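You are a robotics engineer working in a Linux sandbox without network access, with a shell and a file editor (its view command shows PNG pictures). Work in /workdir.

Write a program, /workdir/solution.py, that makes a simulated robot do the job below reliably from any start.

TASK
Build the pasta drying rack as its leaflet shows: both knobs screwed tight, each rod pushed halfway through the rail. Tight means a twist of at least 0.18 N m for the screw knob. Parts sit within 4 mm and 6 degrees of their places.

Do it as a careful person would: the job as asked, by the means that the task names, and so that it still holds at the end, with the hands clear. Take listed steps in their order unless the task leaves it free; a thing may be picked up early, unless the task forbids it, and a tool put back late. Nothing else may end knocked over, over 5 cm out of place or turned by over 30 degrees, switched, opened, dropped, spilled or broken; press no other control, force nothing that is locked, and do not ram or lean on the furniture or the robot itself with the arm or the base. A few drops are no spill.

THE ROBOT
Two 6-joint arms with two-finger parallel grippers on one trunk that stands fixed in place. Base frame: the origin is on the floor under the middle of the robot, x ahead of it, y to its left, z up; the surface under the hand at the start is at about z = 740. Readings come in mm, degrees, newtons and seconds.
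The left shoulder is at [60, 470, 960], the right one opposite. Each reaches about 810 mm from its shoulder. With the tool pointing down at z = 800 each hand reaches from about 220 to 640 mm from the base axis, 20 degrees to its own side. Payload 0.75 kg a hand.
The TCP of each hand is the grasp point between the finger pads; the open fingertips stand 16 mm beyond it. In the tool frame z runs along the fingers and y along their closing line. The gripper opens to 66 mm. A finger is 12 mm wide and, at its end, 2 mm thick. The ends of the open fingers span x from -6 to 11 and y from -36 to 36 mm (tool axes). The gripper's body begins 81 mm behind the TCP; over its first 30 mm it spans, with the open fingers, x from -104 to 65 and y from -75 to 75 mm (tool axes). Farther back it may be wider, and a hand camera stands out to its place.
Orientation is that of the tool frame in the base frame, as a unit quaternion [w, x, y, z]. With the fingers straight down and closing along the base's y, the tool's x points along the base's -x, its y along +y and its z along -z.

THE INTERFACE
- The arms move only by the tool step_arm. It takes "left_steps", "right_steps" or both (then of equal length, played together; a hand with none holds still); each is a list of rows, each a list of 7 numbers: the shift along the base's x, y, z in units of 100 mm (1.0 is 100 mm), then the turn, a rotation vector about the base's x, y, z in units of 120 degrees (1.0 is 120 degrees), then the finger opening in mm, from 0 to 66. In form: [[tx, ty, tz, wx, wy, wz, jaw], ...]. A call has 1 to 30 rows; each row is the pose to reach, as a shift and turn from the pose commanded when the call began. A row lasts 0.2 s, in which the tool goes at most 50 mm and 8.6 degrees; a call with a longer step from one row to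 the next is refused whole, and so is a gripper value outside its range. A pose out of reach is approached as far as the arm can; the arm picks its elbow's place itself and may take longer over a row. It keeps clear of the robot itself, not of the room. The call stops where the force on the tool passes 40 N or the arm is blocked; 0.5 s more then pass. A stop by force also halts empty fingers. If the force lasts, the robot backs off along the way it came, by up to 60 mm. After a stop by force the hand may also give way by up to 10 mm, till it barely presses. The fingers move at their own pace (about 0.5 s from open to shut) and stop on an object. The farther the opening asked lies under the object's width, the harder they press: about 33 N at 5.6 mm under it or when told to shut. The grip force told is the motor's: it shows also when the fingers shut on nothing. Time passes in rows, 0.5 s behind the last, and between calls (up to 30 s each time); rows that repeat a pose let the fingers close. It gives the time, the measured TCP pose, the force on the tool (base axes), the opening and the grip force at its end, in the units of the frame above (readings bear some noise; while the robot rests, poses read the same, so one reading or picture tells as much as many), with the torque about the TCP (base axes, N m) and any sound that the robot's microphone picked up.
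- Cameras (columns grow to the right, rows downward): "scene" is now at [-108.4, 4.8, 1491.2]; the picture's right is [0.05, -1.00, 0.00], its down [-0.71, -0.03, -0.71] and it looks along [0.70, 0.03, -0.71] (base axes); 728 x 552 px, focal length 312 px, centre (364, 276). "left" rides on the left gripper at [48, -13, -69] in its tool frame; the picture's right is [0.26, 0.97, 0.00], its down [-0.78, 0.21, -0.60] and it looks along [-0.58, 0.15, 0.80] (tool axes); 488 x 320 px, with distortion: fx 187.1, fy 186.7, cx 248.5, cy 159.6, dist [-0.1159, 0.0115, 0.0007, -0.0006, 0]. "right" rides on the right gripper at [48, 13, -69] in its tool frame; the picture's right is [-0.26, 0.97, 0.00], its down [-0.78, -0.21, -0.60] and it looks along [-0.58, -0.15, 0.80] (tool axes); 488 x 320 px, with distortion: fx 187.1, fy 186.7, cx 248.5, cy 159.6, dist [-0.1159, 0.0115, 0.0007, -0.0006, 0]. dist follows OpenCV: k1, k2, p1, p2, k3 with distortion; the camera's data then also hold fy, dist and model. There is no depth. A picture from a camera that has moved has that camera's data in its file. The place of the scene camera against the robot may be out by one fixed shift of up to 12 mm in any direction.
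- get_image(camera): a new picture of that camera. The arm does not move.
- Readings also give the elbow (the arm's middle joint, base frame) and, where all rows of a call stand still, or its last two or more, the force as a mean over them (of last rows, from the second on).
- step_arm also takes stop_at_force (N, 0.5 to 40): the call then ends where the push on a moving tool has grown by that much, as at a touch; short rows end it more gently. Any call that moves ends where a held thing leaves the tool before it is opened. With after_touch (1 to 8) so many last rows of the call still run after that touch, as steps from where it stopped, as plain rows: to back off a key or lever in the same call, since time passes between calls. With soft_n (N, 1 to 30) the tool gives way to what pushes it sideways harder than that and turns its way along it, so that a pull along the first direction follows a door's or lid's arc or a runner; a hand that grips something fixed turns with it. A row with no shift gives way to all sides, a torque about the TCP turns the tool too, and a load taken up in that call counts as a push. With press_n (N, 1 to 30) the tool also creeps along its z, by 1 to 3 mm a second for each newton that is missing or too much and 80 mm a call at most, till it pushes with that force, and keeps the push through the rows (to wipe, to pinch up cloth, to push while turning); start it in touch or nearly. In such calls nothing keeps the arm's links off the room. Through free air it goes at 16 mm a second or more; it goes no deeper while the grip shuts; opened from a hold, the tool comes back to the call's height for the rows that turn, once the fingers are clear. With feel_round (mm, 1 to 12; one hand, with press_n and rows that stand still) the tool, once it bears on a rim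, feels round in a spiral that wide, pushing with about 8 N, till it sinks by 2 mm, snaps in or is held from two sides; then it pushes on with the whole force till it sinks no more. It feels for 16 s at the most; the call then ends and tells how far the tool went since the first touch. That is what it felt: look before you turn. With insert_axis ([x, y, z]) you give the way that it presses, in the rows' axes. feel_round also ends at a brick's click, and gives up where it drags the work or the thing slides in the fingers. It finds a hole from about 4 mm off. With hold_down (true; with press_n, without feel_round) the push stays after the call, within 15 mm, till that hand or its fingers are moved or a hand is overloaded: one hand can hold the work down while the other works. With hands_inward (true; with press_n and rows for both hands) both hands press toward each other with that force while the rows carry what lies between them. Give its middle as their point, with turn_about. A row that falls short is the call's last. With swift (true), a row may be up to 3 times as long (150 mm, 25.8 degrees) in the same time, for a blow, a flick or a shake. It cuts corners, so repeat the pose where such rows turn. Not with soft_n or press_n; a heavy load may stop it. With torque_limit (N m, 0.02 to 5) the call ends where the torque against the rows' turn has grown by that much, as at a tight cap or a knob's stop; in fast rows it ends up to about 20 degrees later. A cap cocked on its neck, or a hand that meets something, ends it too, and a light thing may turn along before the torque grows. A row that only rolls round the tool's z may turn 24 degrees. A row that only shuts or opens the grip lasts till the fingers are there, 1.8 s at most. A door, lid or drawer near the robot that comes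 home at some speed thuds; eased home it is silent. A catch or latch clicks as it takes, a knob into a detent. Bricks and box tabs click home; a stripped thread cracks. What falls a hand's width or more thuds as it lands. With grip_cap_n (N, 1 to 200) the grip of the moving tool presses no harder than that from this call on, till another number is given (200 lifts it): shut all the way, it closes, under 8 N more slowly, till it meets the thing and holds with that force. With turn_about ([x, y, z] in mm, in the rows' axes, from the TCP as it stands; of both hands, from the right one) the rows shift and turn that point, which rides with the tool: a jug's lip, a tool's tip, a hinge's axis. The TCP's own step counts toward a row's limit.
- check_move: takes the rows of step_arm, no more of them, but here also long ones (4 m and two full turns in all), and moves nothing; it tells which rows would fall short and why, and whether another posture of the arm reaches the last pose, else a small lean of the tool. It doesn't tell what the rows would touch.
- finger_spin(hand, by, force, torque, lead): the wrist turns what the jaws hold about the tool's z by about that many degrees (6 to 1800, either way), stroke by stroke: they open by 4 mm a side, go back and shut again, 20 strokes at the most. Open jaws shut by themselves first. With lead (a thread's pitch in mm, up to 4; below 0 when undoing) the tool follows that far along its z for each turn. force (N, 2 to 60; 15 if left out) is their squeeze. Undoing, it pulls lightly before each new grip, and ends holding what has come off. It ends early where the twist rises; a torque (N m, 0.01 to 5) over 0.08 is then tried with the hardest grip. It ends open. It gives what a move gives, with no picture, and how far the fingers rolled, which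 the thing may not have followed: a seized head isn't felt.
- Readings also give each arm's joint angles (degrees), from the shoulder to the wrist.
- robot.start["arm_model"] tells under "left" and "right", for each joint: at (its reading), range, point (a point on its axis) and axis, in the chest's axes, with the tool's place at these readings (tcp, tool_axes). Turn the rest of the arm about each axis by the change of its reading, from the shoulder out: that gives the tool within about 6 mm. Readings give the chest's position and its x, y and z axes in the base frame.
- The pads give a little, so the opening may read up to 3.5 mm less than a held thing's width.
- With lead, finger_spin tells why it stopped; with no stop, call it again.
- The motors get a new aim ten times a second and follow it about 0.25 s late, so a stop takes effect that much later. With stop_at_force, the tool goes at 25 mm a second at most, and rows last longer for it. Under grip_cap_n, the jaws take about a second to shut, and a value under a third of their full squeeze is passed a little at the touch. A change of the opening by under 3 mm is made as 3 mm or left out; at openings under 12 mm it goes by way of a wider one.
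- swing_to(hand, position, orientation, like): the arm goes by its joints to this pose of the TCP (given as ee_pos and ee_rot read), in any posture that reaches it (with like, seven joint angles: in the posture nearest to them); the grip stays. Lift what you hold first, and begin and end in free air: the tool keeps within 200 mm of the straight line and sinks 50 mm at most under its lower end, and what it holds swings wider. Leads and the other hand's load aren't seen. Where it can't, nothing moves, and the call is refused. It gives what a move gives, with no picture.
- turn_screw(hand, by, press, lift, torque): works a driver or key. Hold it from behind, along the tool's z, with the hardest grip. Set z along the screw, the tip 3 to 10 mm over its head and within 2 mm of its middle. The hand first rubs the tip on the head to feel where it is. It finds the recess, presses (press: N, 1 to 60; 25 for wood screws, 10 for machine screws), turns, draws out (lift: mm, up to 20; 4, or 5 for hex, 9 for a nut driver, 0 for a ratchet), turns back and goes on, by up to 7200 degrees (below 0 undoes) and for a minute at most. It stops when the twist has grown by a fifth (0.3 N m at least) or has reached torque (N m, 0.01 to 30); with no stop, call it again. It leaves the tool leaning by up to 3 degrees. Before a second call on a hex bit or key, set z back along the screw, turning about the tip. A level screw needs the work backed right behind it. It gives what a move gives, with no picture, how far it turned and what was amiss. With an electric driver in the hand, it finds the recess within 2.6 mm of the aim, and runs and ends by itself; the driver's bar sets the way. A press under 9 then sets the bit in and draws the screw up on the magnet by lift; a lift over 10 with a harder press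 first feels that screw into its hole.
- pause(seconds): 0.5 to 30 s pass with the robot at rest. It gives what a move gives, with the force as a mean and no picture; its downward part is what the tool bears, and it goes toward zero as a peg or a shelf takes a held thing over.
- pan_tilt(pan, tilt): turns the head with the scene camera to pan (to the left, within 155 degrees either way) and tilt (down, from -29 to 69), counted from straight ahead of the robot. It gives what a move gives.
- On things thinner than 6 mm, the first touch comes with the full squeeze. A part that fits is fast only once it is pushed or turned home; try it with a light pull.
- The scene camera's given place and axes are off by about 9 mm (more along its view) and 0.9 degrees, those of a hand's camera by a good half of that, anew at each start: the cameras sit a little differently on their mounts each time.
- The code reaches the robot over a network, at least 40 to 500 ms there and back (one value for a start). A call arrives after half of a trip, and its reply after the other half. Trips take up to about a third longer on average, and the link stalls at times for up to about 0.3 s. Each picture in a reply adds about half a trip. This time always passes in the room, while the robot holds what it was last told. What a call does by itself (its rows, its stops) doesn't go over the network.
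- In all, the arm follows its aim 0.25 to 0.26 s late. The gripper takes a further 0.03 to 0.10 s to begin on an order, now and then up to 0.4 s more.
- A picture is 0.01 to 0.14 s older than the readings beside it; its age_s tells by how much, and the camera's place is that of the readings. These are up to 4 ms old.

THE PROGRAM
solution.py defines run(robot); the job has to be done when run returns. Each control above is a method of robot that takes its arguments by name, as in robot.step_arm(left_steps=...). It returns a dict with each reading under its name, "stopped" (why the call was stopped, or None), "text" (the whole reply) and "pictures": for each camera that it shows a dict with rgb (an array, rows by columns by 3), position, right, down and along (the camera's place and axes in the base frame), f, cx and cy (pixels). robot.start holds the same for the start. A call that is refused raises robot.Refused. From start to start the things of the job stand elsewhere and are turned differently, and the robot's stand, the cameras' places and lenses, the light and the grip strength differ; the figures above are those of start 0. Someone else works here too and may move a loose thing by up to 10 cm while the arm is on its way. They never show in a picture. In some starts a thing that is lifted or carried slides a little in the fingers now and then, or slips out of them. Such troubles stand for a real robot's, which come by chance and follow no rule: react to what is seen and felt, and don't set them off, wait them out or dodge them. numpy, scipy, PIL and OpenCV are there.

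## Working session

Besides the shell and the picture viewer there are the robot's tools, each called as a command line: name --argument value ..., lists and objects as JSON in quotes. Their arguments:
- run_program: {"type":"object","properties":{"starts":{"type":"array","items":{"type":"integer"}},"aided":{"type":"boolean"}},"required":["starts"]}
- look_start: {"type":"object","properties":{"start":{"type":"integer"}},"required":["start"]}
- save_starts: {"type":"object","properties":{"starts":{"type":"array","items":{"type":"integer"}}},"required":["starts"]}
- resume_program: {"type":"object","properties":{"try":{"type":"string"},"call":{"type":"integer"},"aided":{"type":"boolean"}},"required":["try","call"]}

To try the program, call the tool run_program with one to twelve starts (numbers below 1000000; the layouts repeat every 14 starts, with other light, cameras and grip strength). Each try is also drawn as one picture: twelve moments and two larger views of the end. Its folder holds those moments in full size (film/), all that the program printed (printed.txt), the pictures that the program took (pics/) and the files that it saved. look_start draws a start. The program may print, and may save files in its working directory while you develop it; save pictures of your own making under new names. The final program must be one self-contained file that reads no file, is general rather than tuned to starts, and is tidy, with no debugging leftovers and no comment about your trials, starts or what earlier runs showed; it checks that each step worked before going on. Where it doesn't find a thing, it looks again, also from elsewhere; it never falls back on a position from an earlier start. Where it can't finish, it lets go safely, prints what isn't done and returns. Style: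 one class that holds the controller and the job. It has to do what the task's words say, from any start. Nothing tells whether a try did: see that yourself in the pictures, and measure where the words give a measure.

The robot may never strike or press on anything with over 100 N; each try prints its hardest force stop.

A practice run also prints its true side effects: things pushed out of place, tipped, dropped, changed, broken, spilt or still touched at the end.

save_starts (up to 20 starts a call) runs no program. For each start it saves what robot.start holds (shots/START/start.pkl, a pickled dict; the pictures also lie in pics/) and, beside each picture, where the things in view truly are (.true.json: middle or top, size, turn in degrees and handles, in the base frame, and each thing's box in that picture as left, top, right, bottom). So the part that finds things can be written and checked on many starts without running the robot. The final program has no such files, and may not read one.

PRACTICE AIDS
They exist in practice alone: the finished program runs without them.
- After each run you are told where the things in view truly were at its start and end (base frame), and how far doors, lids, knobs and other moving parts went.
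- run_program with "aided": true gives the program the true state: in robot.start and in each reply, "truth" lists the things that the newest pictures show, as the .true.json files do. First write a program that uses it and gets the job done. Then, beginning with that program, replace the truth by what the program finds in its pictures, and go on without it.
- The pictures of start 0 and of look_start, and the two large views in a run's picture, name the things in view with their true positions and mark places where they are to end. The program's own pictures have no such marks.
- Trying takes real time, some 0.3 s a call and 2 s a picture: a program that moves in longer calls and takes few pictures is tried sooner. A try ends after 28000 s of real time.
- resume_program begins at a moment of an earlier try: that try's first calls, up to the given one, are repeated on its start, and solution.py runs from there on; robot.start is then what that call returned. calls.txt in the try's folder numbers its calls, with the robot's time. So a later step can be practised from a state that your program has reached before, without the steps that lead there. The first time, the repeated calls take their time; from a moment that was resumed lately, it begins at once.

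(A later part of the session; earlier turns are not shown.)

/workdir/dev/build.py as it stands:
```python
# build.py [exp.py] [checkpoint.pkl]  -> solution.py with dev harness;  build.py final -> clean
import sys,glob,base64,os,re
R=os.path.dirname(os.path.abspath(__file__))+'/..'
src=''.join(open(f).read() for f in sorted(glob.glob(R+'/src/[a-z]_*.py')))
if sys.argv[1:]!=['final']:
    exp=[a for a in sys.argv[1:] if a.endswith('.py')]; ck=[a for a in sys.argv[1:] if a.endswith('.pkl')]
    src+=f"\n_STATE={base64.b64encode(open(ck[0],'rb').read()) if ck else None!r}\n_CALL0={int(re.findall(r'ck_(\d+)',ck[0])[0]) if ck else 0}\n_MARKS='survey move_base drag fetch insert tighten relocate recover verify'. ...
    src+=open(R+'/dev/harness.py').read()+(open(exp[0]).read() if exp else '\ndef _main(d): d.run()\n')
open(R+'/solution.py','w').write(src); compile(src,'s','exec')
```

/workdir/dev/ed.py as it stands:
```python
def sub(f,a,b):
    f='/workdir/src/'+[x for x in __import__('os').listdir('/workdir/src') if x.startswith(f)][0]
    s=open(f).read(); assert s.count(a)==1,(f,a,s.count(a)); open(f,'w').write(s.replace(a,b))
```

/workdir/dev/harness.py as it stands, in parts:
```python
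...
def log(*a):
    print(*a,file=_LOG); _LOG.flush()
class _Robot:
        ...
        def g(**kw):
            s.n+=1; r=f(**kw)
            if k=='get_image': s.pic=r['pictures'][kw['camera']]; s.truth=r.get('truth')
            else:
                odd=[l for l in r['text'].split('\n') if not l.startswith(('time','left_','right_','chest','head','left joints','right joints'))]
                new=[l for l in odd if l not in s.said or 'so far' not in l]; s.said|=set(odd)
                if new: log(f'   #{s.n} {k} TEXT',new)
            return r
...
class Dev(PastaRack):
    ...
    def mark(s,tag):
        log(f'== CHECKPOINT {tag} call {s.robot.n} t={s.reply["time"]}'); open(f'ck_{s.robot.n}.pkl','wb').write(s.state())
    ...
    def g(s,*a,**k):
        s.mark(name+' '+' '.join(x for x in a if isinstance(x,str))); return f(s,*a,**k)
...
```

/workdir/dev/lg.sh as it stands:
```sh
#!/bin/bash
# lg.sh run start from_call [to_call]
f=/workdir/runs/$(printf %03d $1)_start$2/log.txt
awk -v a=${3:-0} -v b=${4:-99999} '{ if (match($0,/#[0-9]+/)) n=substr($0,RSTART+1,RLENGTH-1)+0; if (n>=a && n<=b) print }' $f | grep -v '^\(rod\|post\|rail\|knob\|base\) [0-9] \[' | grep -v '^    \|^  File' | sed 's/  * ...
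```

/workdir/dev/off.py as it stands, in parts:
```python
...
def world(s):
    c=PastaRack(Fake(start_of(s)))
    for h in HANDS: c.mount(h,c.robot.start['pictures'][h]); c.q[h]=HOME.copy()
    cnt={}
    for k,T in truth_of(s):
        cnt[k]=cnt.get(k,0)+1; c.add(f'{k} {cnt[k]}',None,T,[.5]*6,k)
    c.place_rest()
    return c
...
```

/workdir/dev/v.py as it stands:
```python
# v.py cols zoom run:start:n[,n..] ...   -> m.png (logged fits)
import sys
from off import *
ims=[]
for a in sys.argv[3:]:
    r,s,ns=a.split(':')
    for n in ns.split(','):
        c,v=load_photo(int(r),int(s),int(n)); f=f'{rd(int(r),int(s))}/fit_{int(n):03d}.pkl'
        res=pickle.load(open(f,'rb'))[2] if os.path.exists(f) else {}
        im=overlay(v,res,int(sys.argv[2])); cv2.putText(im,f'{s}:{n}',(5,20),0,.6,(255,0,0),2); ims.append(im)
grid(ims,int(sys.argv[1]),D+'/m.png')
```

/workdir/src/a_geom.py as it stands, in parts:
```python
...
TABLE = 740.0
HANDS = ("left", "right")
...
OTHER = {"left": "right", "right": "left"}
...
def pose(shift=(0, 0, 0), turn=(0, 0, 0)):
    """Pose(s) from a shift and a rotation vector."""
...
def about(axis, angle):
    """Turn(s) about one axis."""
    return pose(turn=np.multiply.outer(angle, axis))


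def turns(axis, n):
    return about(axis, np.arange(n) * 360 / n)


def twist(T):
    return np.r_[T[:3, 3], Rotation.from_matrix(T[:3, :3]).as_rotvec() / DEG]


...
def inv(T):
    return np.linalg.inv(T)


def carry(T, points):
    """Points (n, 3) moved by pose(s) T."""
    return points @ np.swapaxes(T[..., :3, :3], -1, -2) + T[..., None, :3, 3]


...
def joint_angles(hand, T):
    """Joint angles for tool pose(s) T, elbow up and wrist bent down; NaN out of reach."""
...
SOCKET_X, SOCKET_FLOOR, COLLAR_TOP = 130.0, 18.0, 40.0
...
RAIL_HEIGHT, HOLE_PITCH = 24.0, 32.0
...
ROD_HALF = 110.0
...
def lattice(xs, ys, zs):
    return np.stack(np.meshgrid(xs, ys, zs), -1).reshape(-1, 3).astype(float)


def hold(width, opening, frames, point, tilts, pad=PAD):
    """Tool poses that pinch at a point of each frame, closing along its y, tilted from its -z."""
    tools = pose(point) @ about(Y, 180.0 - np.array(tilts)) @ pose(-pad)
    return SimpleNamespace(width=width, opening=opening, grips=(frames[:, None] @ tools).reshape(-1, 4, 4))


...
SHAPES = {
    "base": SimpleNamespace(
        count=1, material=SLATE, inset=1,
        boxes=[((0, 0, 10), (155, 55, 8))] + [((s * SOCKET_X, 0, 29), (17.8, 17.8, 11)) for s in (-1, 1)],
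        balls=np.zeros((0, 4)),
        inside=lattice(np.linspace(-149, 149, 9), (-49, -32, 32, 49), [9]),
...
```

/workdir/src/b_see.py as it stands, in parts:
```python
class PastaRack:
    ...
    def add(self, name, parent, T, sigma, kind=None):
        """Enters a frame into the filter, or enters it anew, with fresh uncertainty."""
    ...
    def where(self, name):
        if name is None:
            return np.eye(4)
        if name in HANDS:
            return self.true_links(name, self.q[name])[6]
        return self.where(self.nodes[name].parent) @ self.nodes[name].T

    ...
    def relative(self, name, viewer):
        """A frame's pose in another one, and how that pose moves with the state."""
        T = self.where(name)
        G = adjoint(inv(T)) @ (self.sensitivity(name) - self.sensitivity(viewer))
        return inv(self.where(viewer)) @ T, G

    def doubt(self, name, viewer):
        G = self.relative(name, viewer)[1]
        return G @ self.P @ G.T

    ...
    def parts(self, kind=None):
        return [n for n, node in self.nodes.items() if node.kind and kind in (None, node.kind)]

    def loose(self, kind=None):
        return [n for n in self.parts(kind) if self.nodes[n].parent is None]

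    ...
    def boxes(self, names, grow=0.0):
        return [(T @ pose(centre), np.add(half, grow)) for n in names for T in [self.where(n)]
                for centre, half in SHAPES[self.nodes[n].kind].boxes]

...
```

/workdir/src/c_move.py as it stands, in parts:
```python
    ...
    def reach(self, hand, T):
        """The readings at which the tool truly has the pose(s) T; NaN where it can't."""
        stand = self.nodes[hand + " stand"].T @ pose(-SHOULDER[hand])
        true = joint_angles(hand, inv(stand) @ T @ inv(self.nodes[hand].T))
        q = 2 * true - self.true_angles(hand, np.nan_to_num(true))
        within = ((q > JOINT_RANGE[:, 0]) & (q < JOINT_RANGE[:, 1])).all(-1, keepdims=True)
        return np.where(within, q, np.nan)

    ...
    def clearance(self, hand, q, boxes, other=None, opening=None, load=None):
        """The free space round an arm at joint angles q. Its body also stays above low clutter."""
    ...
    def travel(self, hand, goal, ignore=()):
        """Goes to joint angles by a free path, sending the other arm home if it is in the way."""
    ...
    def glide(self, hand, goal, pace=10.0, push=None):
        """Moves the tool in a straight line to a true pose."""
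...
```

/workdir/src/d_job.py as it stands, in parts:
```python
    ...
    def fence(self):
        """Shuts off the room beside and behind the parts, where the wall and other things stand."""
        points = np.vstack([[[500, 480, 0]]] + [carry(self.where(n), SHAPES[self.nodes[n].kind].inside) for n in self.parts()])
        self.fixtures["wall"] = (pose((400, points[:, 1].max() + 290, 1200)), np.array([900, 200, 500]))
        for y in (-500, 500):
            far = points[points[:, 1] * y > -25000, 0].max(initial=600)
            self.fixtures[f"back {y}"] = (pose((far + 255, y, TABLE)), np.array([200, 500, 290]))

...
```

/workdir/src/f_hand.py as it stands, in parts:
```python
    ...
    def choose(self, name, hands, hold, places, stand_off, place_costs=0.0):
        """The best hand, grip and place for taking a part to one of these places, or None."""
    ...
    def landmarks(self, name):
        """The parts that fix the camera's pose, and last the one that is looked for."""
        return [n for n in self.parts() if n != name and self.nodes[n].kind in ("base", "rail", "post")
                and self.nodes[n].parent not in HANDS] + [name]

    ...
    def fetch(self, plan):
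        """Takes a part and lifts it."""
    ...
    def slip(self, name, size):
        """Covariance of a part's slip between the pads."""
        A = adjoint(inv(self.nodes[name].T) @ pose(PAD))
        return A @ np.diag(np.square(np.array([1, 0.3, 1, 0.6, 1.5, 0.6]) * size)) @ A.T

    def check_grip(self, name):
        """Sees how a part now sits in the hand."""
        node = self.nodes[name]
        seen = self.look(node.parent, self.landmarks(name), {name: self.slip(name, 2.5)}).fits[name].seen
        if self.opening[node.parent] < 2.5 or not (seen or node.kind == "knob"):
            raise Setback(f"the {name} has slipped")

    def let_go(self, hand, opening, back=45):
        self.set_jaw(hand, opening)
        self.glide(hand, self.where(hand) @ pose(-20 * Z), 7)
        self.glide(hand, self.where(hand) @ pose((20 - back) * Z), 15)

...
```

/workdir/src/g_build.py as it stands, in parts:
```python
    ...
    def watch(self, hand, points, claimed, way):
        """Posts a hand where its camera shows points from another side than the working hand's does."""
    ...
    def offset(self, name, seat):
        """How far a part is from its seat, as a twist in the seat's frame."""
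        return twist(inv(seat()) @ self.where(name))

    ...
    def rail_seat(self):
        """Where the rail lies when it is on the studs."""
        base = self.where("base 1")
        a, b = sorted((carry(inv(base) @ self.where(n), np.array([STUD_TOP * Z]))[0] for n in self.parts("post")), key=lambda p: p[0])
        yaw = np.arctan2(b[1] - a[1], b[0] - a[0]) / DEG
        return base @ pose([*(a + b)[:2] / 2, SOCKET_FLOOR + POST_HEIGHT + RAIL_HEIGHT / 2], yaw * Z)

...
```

```bash
cd /workdir
cd dev && python3 - <<'EOF'
from ed import sub
sub('a','''holds=[hold(12, 22, turns(Z, 2), (-45, 0, -2), range(15, 36, 5))],''','''holds=[hold(12, 22, turns(Z, 2)[k:k + 1], (-45, 0, -2), range(15, 36, 5)) for k in (0, 1)],''')
EOF
cat > e9.py <<'EOF'
def _main(d):
    rail=d.where('rail 1'); s=np.sign(rail[1,0])
    front=about(Z,-90*s)   # x away from the robot
    k=-3
    seats=pose(s*k*HOLE_PITCH*X)@front@about(X,np.arange(-15,16,5))
    depth=ROD_HALF+13; n=(rail@front)[:3,0]
    plans=[]
    for name in d.loose('rod'):
        f=int(d.where(name)[0,0]<0); flip=turns(Z,2)[f]
        p=d.choose(name,['left'],SHAPES['rod'].holds[f],rail@seats@flip,-(depth+30)*n,(np.arange(-15,16,5)/15)**2*.3)
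        if p: p.flip=flip; plans.append(p); log(name,p.cost,p.place,twist(flip@p.grip))
    plan=min(plans,key=lambda p:p.cost+d.where(p.name)[1,3]/100)
    d.fetch(plan); name,hand=plan.name,plan.hand; way=plan.flip[:3,0]; host='rail 1'
    seat=lambda:d.where(host)@seats[plan.place]@plan.flip
    goal=lambda left: seat()@pose(-left*way)@inv(d.nodes[name].T)
    def look():
        d.check_grip(name); d.look(OTHER[hand],d.landmarks(name),{name:d.slip(name,1)})
        tip=carry(inv(seat())@d.where(name),np.array([110*way]))[0]
        log("   offset",d.offset(name,seat),'tip',tip,"sd",np.sqrt(np.diag(d.doubt(name,host))).round(2).tolist(),[(t['centre'],t['yaw'],t['tilt']) for t in d.robot.truth if t['centre'][2]>900 and 'knob' not in t['name']])
    d.travel(hand,d.reach(hand,goal(depth+30))); d.check_grip(name)
    claimed=d.reach(hand,np.array([goal(h) for h in (0,50,100,153)]+[goal(0)@pose(-45*Z)]))
    d.watch(OTHER[hand],carry(seat()@plan.flip,lattice((-70,-40,-13,40),(-15,15),(0,))),claimed[~np.isnan(claimed[:,0])],n)
    d.glide(hand,goal(depth+16)); look()
    d.glide(hand,goal(depth+5),6); look()
    d.mark('above')
    for left in (depth-7,depth-15,depth-30,depth-50,depth-75,depth-100,0):
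        d.glide(hand,goal(left),4,push=0*Z); look()
    d.mark('in')
    d.add(name,host,d.relative(name,host)[0],[1]*6,'rod')
    d.let_go(hand,22,50); d.look(hand); d.look(OTHER[hand]); log(d.offset(name,seat))
EOF
cd .. && python3 dev/build.py dev/e9.py runs/018_start0/ck_332.pkl
```

```text
(no output)
```

resume_program --try "018_start0" --call 332 --aided true

```text
start 0: the program ran to its end; ended at 527 s after 45 calls; force stops 0; side effects: none; picture: runs/019_start0/film.png
truly, at the start (base frame, mm): slate base middle [381.0, 98.0, 760.0], turned 124.0 degrees; square post middle [473.0, -149.0, 832.0], turned -120.0 degrees; square post middle [626.0, -43.0, 832.0], turned -69.0 degrees; drilled rail middle [549.0, -213.0, 752.0], turned -179.0 degrees; drying rod middle [476.0, 519.0, 758.0], turned -80.0 degrees; drying rod middle [481.0, 489.0, 758.0], turned -80.0 degrees; drying rod middle [487.0, 460.0, 758.0], turned -80.0 degrees; drying rod middle [492.0, 430.0, 758.0], turned -80.0 degrees; drying rod middle [497.0, 401.0, 758.0], turned -80.0 degrees; drying rod middle [502.0, 371.0, 758.0], turned -80.0 degrees; drying rod middle [508.0, 342.0, 758.0], turned -80.0 degrees; screw knob middle [580.0, -296.0, 754.0], turned -12.0 degrees; screw knob middle [588.0, 80.0, 754.0], turned 60.0 degrees; icing nozzle middle [457.0, -525.0, 760.0], turned -90.0 degrees; cookie press caddy middle [500.0, -720.0, 754.0], turned -90.0 degrees; icing nozzle middle [445.0, -470.0, 760.0], turned -90.0 degrees
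truly, at the end (base frame, mm): slate base middle [357.0, 17.0, 760.0], turned 81.0 degrees; square post middle [377.0, 146.0, 851.0], turned -11.0 degrees; square post middle [337.0, -111.0, 850.0], turned -100.0 degrees; drilled rail middle [357.0, 18.0, 920.0], turned -99.0 degrees; drying rod middle [476.0, 519.0, 758.0], turned -80.0 degrees; drying rod middle [481.0, 489.0, 758.0], turned -80.0 degrees; drying rod middle [487.0, 460.0, 758.0], turned -80.0 degrees; drying rod middle [492.0, 430.0, 758.0], turned -80.0 degrees; drying rod middle [497.0, 401.0, 758.0], turned -80.0 degrees; drying rod middle [502.0, 371.0, 758.0], turned -80.0 degrees; drying rod middle [342.0, -78.0, 919.0], turned -99.0 degrees; screw knob middle [337.0, -111.0, 946.0], turned 33.0 degrees; screw knob middle [377.0, 146.0, 946.0], turned -12.0 degrees; icing nozzle middle [445.0, -360.0, 760.0], turned -90.0 degrees; icing nozzle middle [457.0, -415.0, 760.0], turned -90.0 degrees; icing nozzle middle [445.0, -470.0, 760.0], turned -90.0 degrees
real 80 cpu 5
```

```bash
cd /workdir && dev/lg.sh 19 0 | cut -c1-220
```

```text
rod 1 2.027742624923817 2 [-47.3 0 6.7 0 165 -0]
rod 2 2.844629693450195 2 [-47.3 0 6.7 0 165 -0]
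rod 3 3.370512634021659 2 [-47.3 0 6.7 0 165 0]
rod 4 4.55775733089168 2 [-47.3 0 6.7 0 165 -0]
rod 5 5.238480835596191 2 [-47.3 0 6.7 0 165 0]
rod 6 5.821448424328579 2 [-47.3 0 6.7 0 165 -0]
== CHECKPOINT fetch call 332 t=480.9
 #333 drive left t=483.8 (2.9) at [437.5 331.5 843.6] err [-0.5 -0.4 1.2] dq [0.1 -0.1 -0.3 0.2 0.7 -0.2] F [3.2, -1.5, 3.4] w 66.1 
 #334 look left dcam [-0.2 0.1 0.1 0 0 -0] rod1:94/96
 #335 drive left t=485.4 (1.6) at [448 335 796.9] err [-1.7 0.8 1] dq [0.1 -0.3 0.2 -0.2 0.5 -0.2] F [-5.6, 2.7, 3.1] w 21.8 
 #336 look left dcam [-0.1 0 0 0 0 -0] rod1:94/96
 #337 drive left t=486.8 (1.4) at [452.5 335.9 780.3] err [-1 0.9 -0.1] dq [-0.1 -0.1 0.2 0.4 0 -0.5] F [-6.4, 1.6, 2.0] w 21.8 
 #338 drive left t=488.2 (1.4) at [457 335.3 764.5] err [-0.6 -0.4 -0.4] dq [0 0 0 0.4 0 -0.3] F [-5.3, 1.6, 3.9] w 21.8 
 #340 drive left t=490.6 (1.4) at [456.6 336.6 778.5] err [-0.9 1.3 -1.1] dq [-0.1 0.1 0 0.3 0.3 -0.3] F [-0.1, 0.2, -6.5] w 10.4 
 #341 drive left t=492.2 (1.6) at [455.4 337 812.6] err [-1.2 0.4 -0.9] dq [0 -0.1 0.3 0.1 -0.3 -0.1] F [-1.9, -0.5, -6.1] w 10.4 
 #342 look left dcam [0 0 0 0 0 0] rod1:25/29(1.0mm,0.6d)
 #343 drive left t=498.2 (6.0) at [140.9 -46.3 926.5] err [-0.1 -0.2 1.4] dq [0 -0.1 -0.2 0 0.2 0.4] F [-0.1, 10.7, -2.7] w 10.4 
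 #344 look left dcam [0 -0.2 -0.1 0.1 0 -0] base1:50/57 rod1:27/29
 #345 drive right t=501.6 (3.4) at [304.9 -211 962.4] err [0.6 0.5 -0.3] dq [0.1 0.2 -0.4 -0.4 0.1 -0.1] F [0.4, -0.3, 3.9] w 50.2 
 #346 drive left t=502.8 (1.2) at [154.2 -47.5 925.3] err [-0.9 0.7 0.2] dq [0.1 -0.2 0.2 0.1 0 0.4] F [-1.0, 10.4, -1.5] w 10.4 
 #347 look left dcam [0 -0.1 -0.1 0.1 0 -0] base1:59/65 rod1:28/29
 #348 look right dcam [0.6 0.9 -0.2 0.1 0.1 0.3] base1:101/117 rail1:33/58 post1:22/30 post2:39/42 rod1:39/56
 offset [140.1 -0.3 0.7 0.1 0.3 0.3] tip [30.1 -0.8 1.3] sd [0.44, 0.59, 0.79, 0.91, 0.34, 0.15] [([356.0, 18.0, 920.0], -99.0, 0), ([203.0, -56.0, 919.0], -98.0, 91)]
 #349 drive left t=504.8 (2.0) at [165.6 -50.2 925.2] err [-0.5 -0.7 0] dq [0.1 0.1 -0.1 -0.1 0 0.4] F [-0.1, 11.1, -0.9] w 10.4 
 #350 look left dcam [0 0 0 0 0 0] base1:68/72 rod1:26/28
 #351 look right dcam [0.3 0.2 -0.1 0.1 0 0.1] base1:99/117 rail1:34/61 post1:18/18 post2:39/41 rod1:38/60
 offset [128.7 1 0.7 0.1 0.3 0.2] tip [18.7 0.7 1.2] sd [0.43, 0.54, 0.71, 0.91, 0.31, 0.14] [([356.0, 18.0, 920.0], -99.0, 0), ([215.0, -59.0, 919.0], -98.0, 91)]
== CHECKPOINT above call 351 t=504.8
 #352 drive left t=507.0 (2.2) at [176.9 -50.9 925.1] err [-1 0.3 -0] dq [0.1 -0.1 0.2 -0.1 -0.1 0.4] F [-0.2, 10.7, -1.5] w 10.4 
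 #353 look left dcam [0 -0.1 0 0 0 -0] base1:70/74 rod1:28/29
 #354 look right dcam [0.1 -0.4 -0.1 0.1 0 -0.1] base1:97/116 rail1:37/52 post1:18/18 post2:40/40 rod1:41/54
 offset [117.2 -0.1 0.4 0.1 0.1 0.2] tip [7.2 -0.5 0.6] sd [0.42, 0.5, 0.64, 0.91, 0.29, 0.12] [([358.0, 18.0, 920.0], -99.0, 0), ([226.0, -60.0, 919.0], -98.0, 91)]
 #355 drive left t=509.0 (2.0) at [185.9 -51.9 924.8] err [-0.1 0.5 -0.4] dq [0 -0.1 0.2 0 -0.1 0.2] F [-1.9, 11.1, -2.3] w 10.4 
 #356 look left dcam [0 -0.1 0 0 0 -0] base1:73/88 rod1:28/29
 #357 look right dcam [0.1 -0.2 0 0.1 0 -0] base1:99/117 rail1:38/53 post1:18/18 post2:38/40 rod1:36/50
 offset [108.5 -0.3 -0.1 0 0.1 0.1] tip [-1.5 -0.5 0.2] sd [0.41, 0.48, 0.59, 0.91, 0.28, 0.12] [([357.0, 18.0, 920.0], -99.0, 0), ([235.0, -61.0, 919.0], -99.0, 91)]
 #358 drive left t=511.1 (2.1) at [200.9 -54.2 925.5] err [0 0.4 0.1] dq [0 -0.1 0.1 0.1 0 0.1] F [-1.9, 11.7, -2.1] w 10.4 
 #359 look left dcam [0 0 0 0 0 -0] base1:77/105 rod1:28/28
 #360 look right dcam [0 -0.2 0 0.1 0 -0] base1:99/117 rail1:37/53 post1:18/18 post2:38/41 rod1:34/45
 offset [93.1 -0.2 0.2 0.1 0 0.1] tip [-16.9 -0.4 0.2] sd [0.4, 0.45, 0.52, 0.91, 0.28, 0.11] [([357.0, 18.0, 920.0], -99.0, 0), ([250.0, -63.0, 919.0], -99.0, 90)]
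 #361 drive left t=513.8 (2.7) at [220.2 -57.5 925.8] err [-0.5 0 0.1] dq [0.1 0 0 -0.1 0.1 0.5] F [-2.4, 12.2, -1.7] w 10.4 
 #362 look left dcam [-0.1 -0.1 -0.1 0 0 -0] base1:90/118 post1:15/15 rod1:28/28
 #363 look right dcam [0 0 -0.1 0 0 -0] base1:99/117 rail1:36/52 post1:18/18 post2:38/42 rod1:47/57
 offset [73.9 -0.1 0.4 0 0.1 0.3] tip [-36.1 -0.6 0.6] sd [0.3, 0.41, 0.43, 0.91, 0.27, 0.1] [([357.0, 18.0, 920.0], -99.0, 0), ([269.0, -67.0, 920.0], -99.0, 90)]
 #364 drive left t=516.5 (2.7) at [245.1 -61 926.1] err [-0.5 0.1 0.2] dq [0 0 -0.1 0 0.2 0.2] F [-3.3, 11.7, -1.9] w 10.4 
 #365 look left dcam [0 -0.1 -0.1 0 0 -0] base1:115/140 post1:29/31 post2:15/18 rod1:25/28
 #366 look right dcam [0 0.2 -0.2 0 0 -0] base1:100/117 rail1:35/51 post1:18/18 post2:38/42 rod1:63/71
 offset [48.8 0 0.4 0 -0.1 0.2] tip [-61.2 -0.3 0.2] sd [0.25, 0.33, 0.34, 0.91, 0.26, 0.1] [([357.0, 18.0, 920.0], -99.0, 0), ([294.0, -70.0, 920.0], -99.0, 90)]
 #367 drive left t=519.4 (2.9) at [270.4 -64.6 926] err [0 0.1 -0.1] dq [0 0.2 -0.3 0.1 0.3 0.2] F [-4.4, 13.1, -2.6] w 10.4 
 #368 look left dcam [-0.1 0.2 -0.1 0 0 -0] base1:117/141 rail1:11/11 post1:44/52 post2:29/33 rod1:26/27
 #369 look right dcam [0 0.1 0 0 0 -0] base1:97/115 rail1:34/50 post1:18/18 post2:39/42 rod1:61/74
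 offset [23.2 -0.1 0.2 -0.1 -0.1 0.2] tip [-86.8 -0.5 0.1] sd [0.23, 0.27, 0.26, 0.91, 0.26, 0.09] [([357.0, 18.0, 920.0], -99.0, 0), ([319.0, -74.0, 920.0], -99.0, 90)]
 #370 drive left t=522.0 (2.6) at [293.1 -68 925.6] err [0 0 -0.7] dq [0 0.4 -0.6 0.1 0.6 0.3] F [-4.4, 12.5, -1.6] w 10.4 
 #371 look left dcam [-0.1 0 -0.1 0 0 -0.1] base1:100/118 rail1:12/15 post1:47/59 post2:44/46 rod1:21/23
 #372 look right dcam [0 0 0 0 0 -0] base1:95/116 rail1:32/50 post1:19/19 post2:37/42 rod1:56/71
 offset [0.4 -0.2 -0.3 -0.3 -0.1 0.4] tip [-109.6 -0.9 -0.4] sd [0.21, 0.24, 0.23, 0.91, 0.25, 0.09] [([357.0, 18.0, 920.0], -99.0, 0), ([342.0, -78.0, 920.0], -98.0, 90)]
== CHECKPOINT in call 372 t=522.0
 #374 drive left t=525.1 (1.4) at [288 -66.6 945.8] err [-0.5 -0.3 0.5] dq [0.1 0.3 -0.6 -0.1 0.6 -0.2] F [-0.2, 0.3, -4.7] w 22.3 
 #375 drive left t=526.8 (1.7) at [280 -63.9 974.8] err [-0.6 -0.7 0.1] dq [0.1 0.1 -0.1 -0.1 0 0.1] F [-0.1, 0.4, -3.6] w 22.3 
 #376 look left dcam [0 -0.1 -0.2 0 0 -0.1] base1:111/129 rail1:26/35 post1:53/59 post2:54/58 rod1:75/78 rod2:40/49 rod3:32/59 rod4:2/30! rod5:2/27! rod6:7/29! rod7:20/26
 #377 look right dcam [0.1 -0.1 -0.2 0 0 -0] base1:95/116 rail1:31/49 post1:18/18 post2:38/42 rod1:68/81 knob1:42/58(1.1mm,0.1d) knob2:13/20
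[0.5 0.1 -0.6 -0.3 -0.5 0]
== CHECKPOINT end call 377 t=526.8
```

```bash
cd /workdir/dev && python3 v.py 3 1 19:0:342,350,351,371,372,376
```

```text
(no output)
```

View /workdir/dev/m.png

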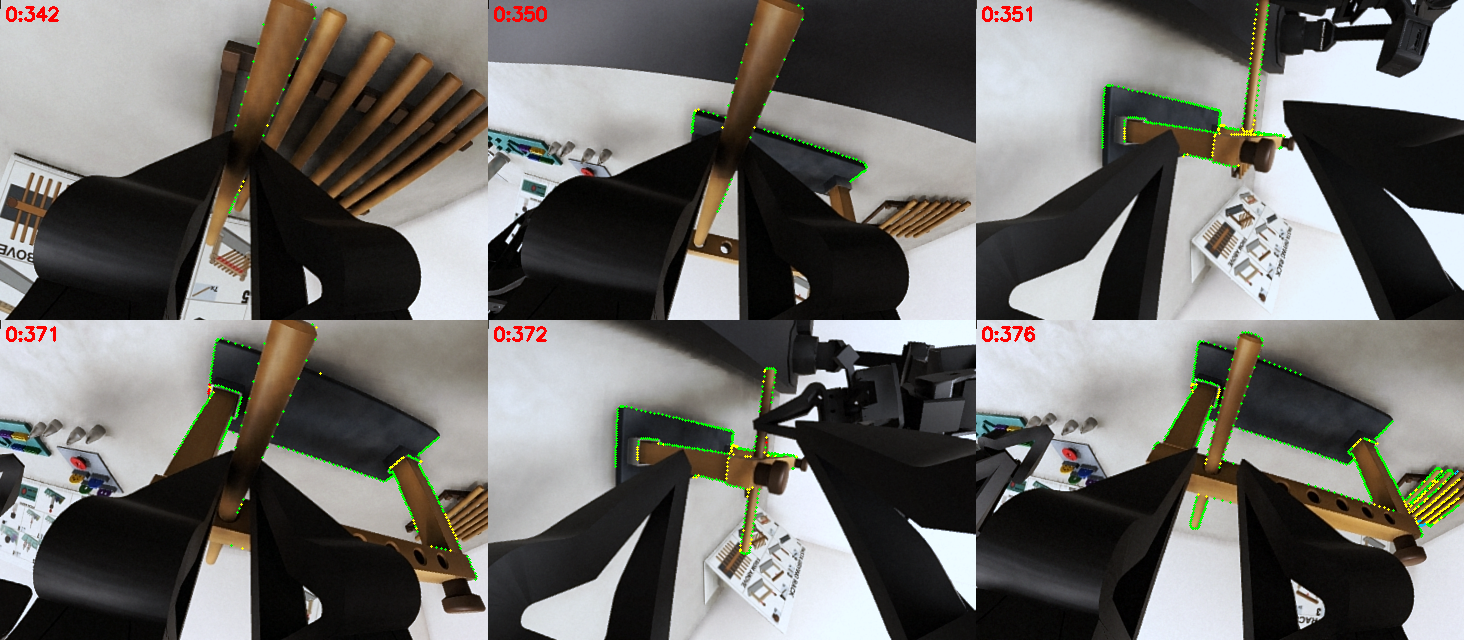

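```bash
cd /workdir
cd dev && cat > t30.py <<'EOF'
from off import *
for s in range(14):
    c=world(s); c.fence(); c.tight=set()
    c.nodes['base 1'].T=pose((360,25,TABLE),80*Z); base=c.where('base 1')
    out=[]
    seats=np.concatenate([pose((k*SOCKET_X,0,SOCKET_FLOOR))@turns(Z,4) for k in (-1,1)])
    for n in c.parts('post'):
        r=[c.choose(n,HANDS,SHAPES['post'].holds[0],base@seats[4*k:4*k+4],52*Z) for k in (0,1)]
        p=c.where(n)[:2,3]
        out.append(f"post({p[0]:.0f},{p[1]:.0f}) "+'/'.join(f'{x.hand[0]}{x.cost:.1f}' if x else '--' for x in r))
    for k,n in enumerate(c.parts('post')): c.add(n,'base 1',seats[4*k],[1]*6,'post')
    p=c.choose('rail 1',HANDS,SHAPES['rail'].holds[0],c.rail_seat()@turns(Z,2),65*Z); T=twist(c.where('rail 1'))
    out.append(f"rail({T[0]:.0f},{T[1]:.0f},{T[5]:.0f}) "+(f'{p.hand[0]}{p.cost:.1f}' if p else '--'))
    c.add('rail 1','base 1',inv(base)@c.rail_seat(),[1]*6,'rail')
    for n in c.parts('knob'):
        r=[c.choose(n,HANDS,SHAPES['knob'].holds[1],c.where(m)@pose(180*Z)@turns(Z,12),35*Z) for m in c.parts('post')]
        p=c.where(n)[:2,3]
        out.append(f"knob({p[0]:.0f},{p[1]:.0f}) "+'/'.join(f'{x.hand[0]}{x.cost:.1f}' if x else '--' for x in r))
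    rail=c.where('rail 1'); front=about(Z,-90*np.sign(rail[1,0])); n=(rail@front)[:3,0]
    rr=[]
    for k,name in enumerate(sorted(c.parts('rod'),key=lambda n:c.where(n)[1,3])):
        f=int(c.where(name)[0,0]<0); flip=turns(Z,2)[f]
        p=c.choose(name,['left'],SHAPES['rod'].holds[f],rail@front@pose((k-3)*32*Y)@about(X,np.arange(-15,16,5))@flip,-153*n)
        rr.append(f'{p.cost:.1f}' if p else '--'); c.nodes[name].kind=None
    T=twist(c.fixtures['rest, comb 1'][0])
    print(s,' | '.join(out),f'rods(yaw {T[5]:.0f})',' '.join(rr))
EOF
python3 t30.py
```

```text
0 post(473,-149) r0.0/r1.6 | post(626,-43) r1.3/r2.0 | rail(549,-213,-179) r0.2 | knob(580,-296) r0.0/-- | knob(588,80) l0.3/l0.2 rods(yaw 10) 1.8 1.9 2.6 3.0 3.7 4.0 4.7
1 post(703,-42) --/-- | post(541,-119) r0.2/r1.7 | rail(637,-245,178) r0.1 | knob(365,-157) r1.2/r2.9 | knob(483,-140) r0.0/-- rods(yaw -36) -- 17.8 7.3 5.7 4.4 3.2 2.6
2 post(579,-178) r0.1/r1.6 | post(698,-142) --/-- | rail(671,-256,-4) r0.4 | knob(424,46) --/-- | knob(324,-195) r0.1/r1.4 rods(yaw 19) 1.5 1.5 2.3 3.0 4.6 6.3 8.5
3 post(575,-182) r0.1/r1.7 | post(673,-115) --/-- | rail(666,-366,-29) r0.2 | knob(440,-116) r0.0/r1.9 | knob(386,-11) --/-- rods(yaw 36) 1.2 0.9 1.0 0.9 0.9 0.9 1.3
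4 post(554,-115) r0.1/r2.5 | post(723,-77) --/-- | rail(644,-297,-164) r0.1 | knob(333,-202) r0.0/r1.6 | knob(616,-168) r0.5/r2.6 rods(yaw 3) 2.2 2.3 2.9 3.4 3.9 4.2 4.7
5 post(641,-197) r0.4/r1.7 | post(711,-238) --/-- | rail(585,-329,-174) r0.2 | knob(484,-210) r0.0/-- | knob(588,-233) r0.0/r1.9 rods(yaw 18) 1.2 -- -- -- -- 2.0 1.5
6 post(559,-82) r0.3/r1.7 | post(729,-121) --/-- | rail(626,-276,27) r0.1 | knob(561,189) l0.6/l0.1 | knob(616,121) l0.3/l0.2 rods(yaw -15) 3.3 2.9 2.6 2.3 1.9 1.6 1.6
7 post(483,-61) r0.0/l1.0 | post(713,98) --/-- | rail(447,-162,-11) r0.1 | knob(500,34) r1.0/l0.3 | knob(507,263) l0.5/l0.0 rods(yaw 3) 3.4 3.6 4.0 4.2 4.4 4.2 4.2
8 post(527,-194) r0.0/r1.6 | post(662,-240) r0.5/r1.5 | rail(553,-326,6) r0.2 | knob(404,-95) --/-- | knob(392,-1) --/-- rods(yaw -36) 5.1 4.2 3.6 2.9 2.2 1.7 1.5
9 post(642,-37) --/-- | post(701,-69) --/-- | rail(521,-214,-1) r0.2 | knob(518,-335) r0.0/-- | knob(617,-114) r0.4/r2.8 rods(yaw -2) 2.2 2.2 2.6 3.0 3.1 3.2 3.4
10 post(449,-108) r0.0/r1.6 | post(710,-131) r3.7/r5.7 | rail(587,-253,176) r0.1 | knob(298,-79) --/-- | knob(569,145) l0.5/l0.1 rods(yaw 12) 2.7 3.2 4.1 5.1 6.4 7.4 --
11 post(547,-131) r0.2/r1.6 | post(653,-128) r1.0/-- | rail(493,-279,-5) r0.3 | knob(431,-163) r0.0/r1.9 | knob(626,-186) r0.3/r2.1 rods(yaw 25) 1.3 0.9 1.0 1.3 1.6 2.1 --
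12 post(489,-200) r0.0/r1.6 | post(655,-230) r0.5/r1.6 | rail(590,-289,4) r0.2 | knob(590,-424) r-0.0/-- | knob(455,-355) r-0.0/-- rods(yaw 9) -- 2.7 2.1 2.7 3.6 5.0 6.7
13 post(511,-246) r0.0/r1.5 | post(744,-167) --/-- | rail(718,-315,-2) r0.6 | knob(426,47) --/-- | knob(313,-178) r0.7/r1.5 rods(yaw -2) 1.3 1.2 1.5 1.8 2.1 2.3 2.8
```

```bash
cd /workdir/dev && cat > t31.py <<'EOF'
from off import *
np.set_printoptions(precision=0)
for s,ks in ((1,[0,1]),(5,[0,1,4,6]),(10,[6]),(11,[6]),(12,[0])):
    c=world(s); c.fence(); c.nodes['base 1'].T=pose((360,25,TABLE),80*Z)
    for n in c.parts('post')+c.parts('rail'): c.nodes[n].kind=None
    rods=sorted(c.parts('rod'),key=lambda n:c.where(n)[1,3])
    for k in ks:
        name=rods[k]
        for n in rods[:k]: c.nodes[n].kind=None
        f=int(c.where(name)[0,0]<0); g=SHAPES['rod'].holds[f].grips
        print(s,k,c.where(name)[:3,3])
        for t in (0,4):
            T=c.where(name)@g[t]; q=joint_angles('left',T)
            worst=min((c.clearance('left',q,c.boxes([n]),None,22),n) for n in c.parts()); w2=min((c.clearance('left',q,[b],None,22),n) for n,b in c.fixtures.items())
            print('   tilt',15+5*t,q,joint_angles('left',T@pose(-40*Z)),'%.1f %s'%worst,'%.1f %s'%w2, '%.1f'%c.clearance('left',q,[],None,22))
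EOF
python3 t31.py
```

```text
1 0 [356. 305. 758.]
   tilt 15 [ 26.  14. 144.  20.   7. -29.] [ 26.   4. 146.  10.  16. -19.] 1.5 rod 6 -0.7 rest, side -1 14.3
   tilt 35 [  23.   18.  157.  165.   30. -178.] [  21.    6.  162.  157.   23. -172.] -1.2 rod 6 -2.3 rest, comb -1 13.4
1 1 [373. 330. 758.]
   tilt 15 [ 19.  15. 143.  29.   9. -44.] [ 19.   5. 145.  15.  17. -32.] 1.3 rod 5 2.2 rest, comb -1 14.3
   tilt 35 [  14.   19.  155.  153.   29. -175.] [  10.    7.  160.  141.   23. -165.] -1.4 rod 5 -2.5 rest, comb -1 13.4
5 0 [526. 119. 758.]
   tilt 15 [ 46.  51.  68. -16.  55.  72.] [ 47.  46.  69. -16.  59.  72.] 1.0 rod 6 -0.7 rest, side -1 14.3
   tilt 35 [ 52.  50.  77. -45.  50. 100.] [ 55.  45.  80. -44.  53.  99.] -1.7 rod 6 -2.3 rest, comb -1 13.4
5 1 [516. 147. 758.]
   tilt 15 [ 44.  46.  78. -17.  50.  73.] [ 45.  41.  79. -17.  54.  72.] 1.6 rod 5 2.4 rest, comb -1 14.3
   tilt 35 [ 51.  46.  86. -49.  46. 104.] [ 54.  40.  89. -46.  49. 103.] -1.1 rod 5 -2.5 rest, comb -1 13.4
5 4 [488. 233. 758.]
   tilt 15 [ 39.  35. 101. -21.  38.  73.] [ 40.  29. 102. -19.  42.  71.] 1.0 rod 2 2.3 rest, comb -1 14.3
   tilt 35 [ 47.  35. 109. -62.  36. 117.] [ 50.  29. 112. -57.  39. 113.] -1.7 rod 2 -2.5 rest, comb -1 13.4
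5 6 [469. 290. 758.]
   tilt 15 [ 34.  29. 114. -24.  30.  72.] [ 35.  22. 115. -21.  36.  69.] 2.0 rod 1 -0.9 rest, side 1 14.3
   tilt 35 [ 42.  30. 122. -75.  31. 127.] [ 46.  23. 125. -67.  34. 121.] 2.0 rod 1 -2.5 rest, comb -1 13.4
10 6 [415. 514. 758.]
   tilt 15 [ -5.  16. 141. -11.   9.  18.] [ -5.   6. 142.  -6.  17.  13.] 2.0 rod 1 -0.5 rest, side 1 14.3
   tilt 35 [  -3.   19.  153. -169.   27.  177.] [  -2.    7.  158. -163.   21.  173.] 2.0 rod 1 -2.5 rest, comb -1 13.4
11 6 [473. 473. 758.]
   tilt 15 [  7.  23. 126. -24.  20.  53.] [  8.  15. 128. -19.  26.  49.] 2.0 rod 1 -1.1 rest, side 1 14.3
   tilt 35 [  14.   24.  137. -113.   23.  149.] [ 17.  15. 142. -99.  23. 136.] 2.0 rod 1 -2.5 rest, comb -1 13.4
12 0 [441. 232. 758.]
   tilt 15 [ 42.  29. 114. -23.  30.  70.] [ 43.  22. 115. -21.  36.  68.] 0.8 rod 6 -0.5 rest, side -1 14.3
   tilt 35 [ 50.  30. 122. -75.  31. 127.] [ 54.  23. 125. -67.  34. 121.] -1.9 rod 6 -2.4 rest, comb -1 13.4
```

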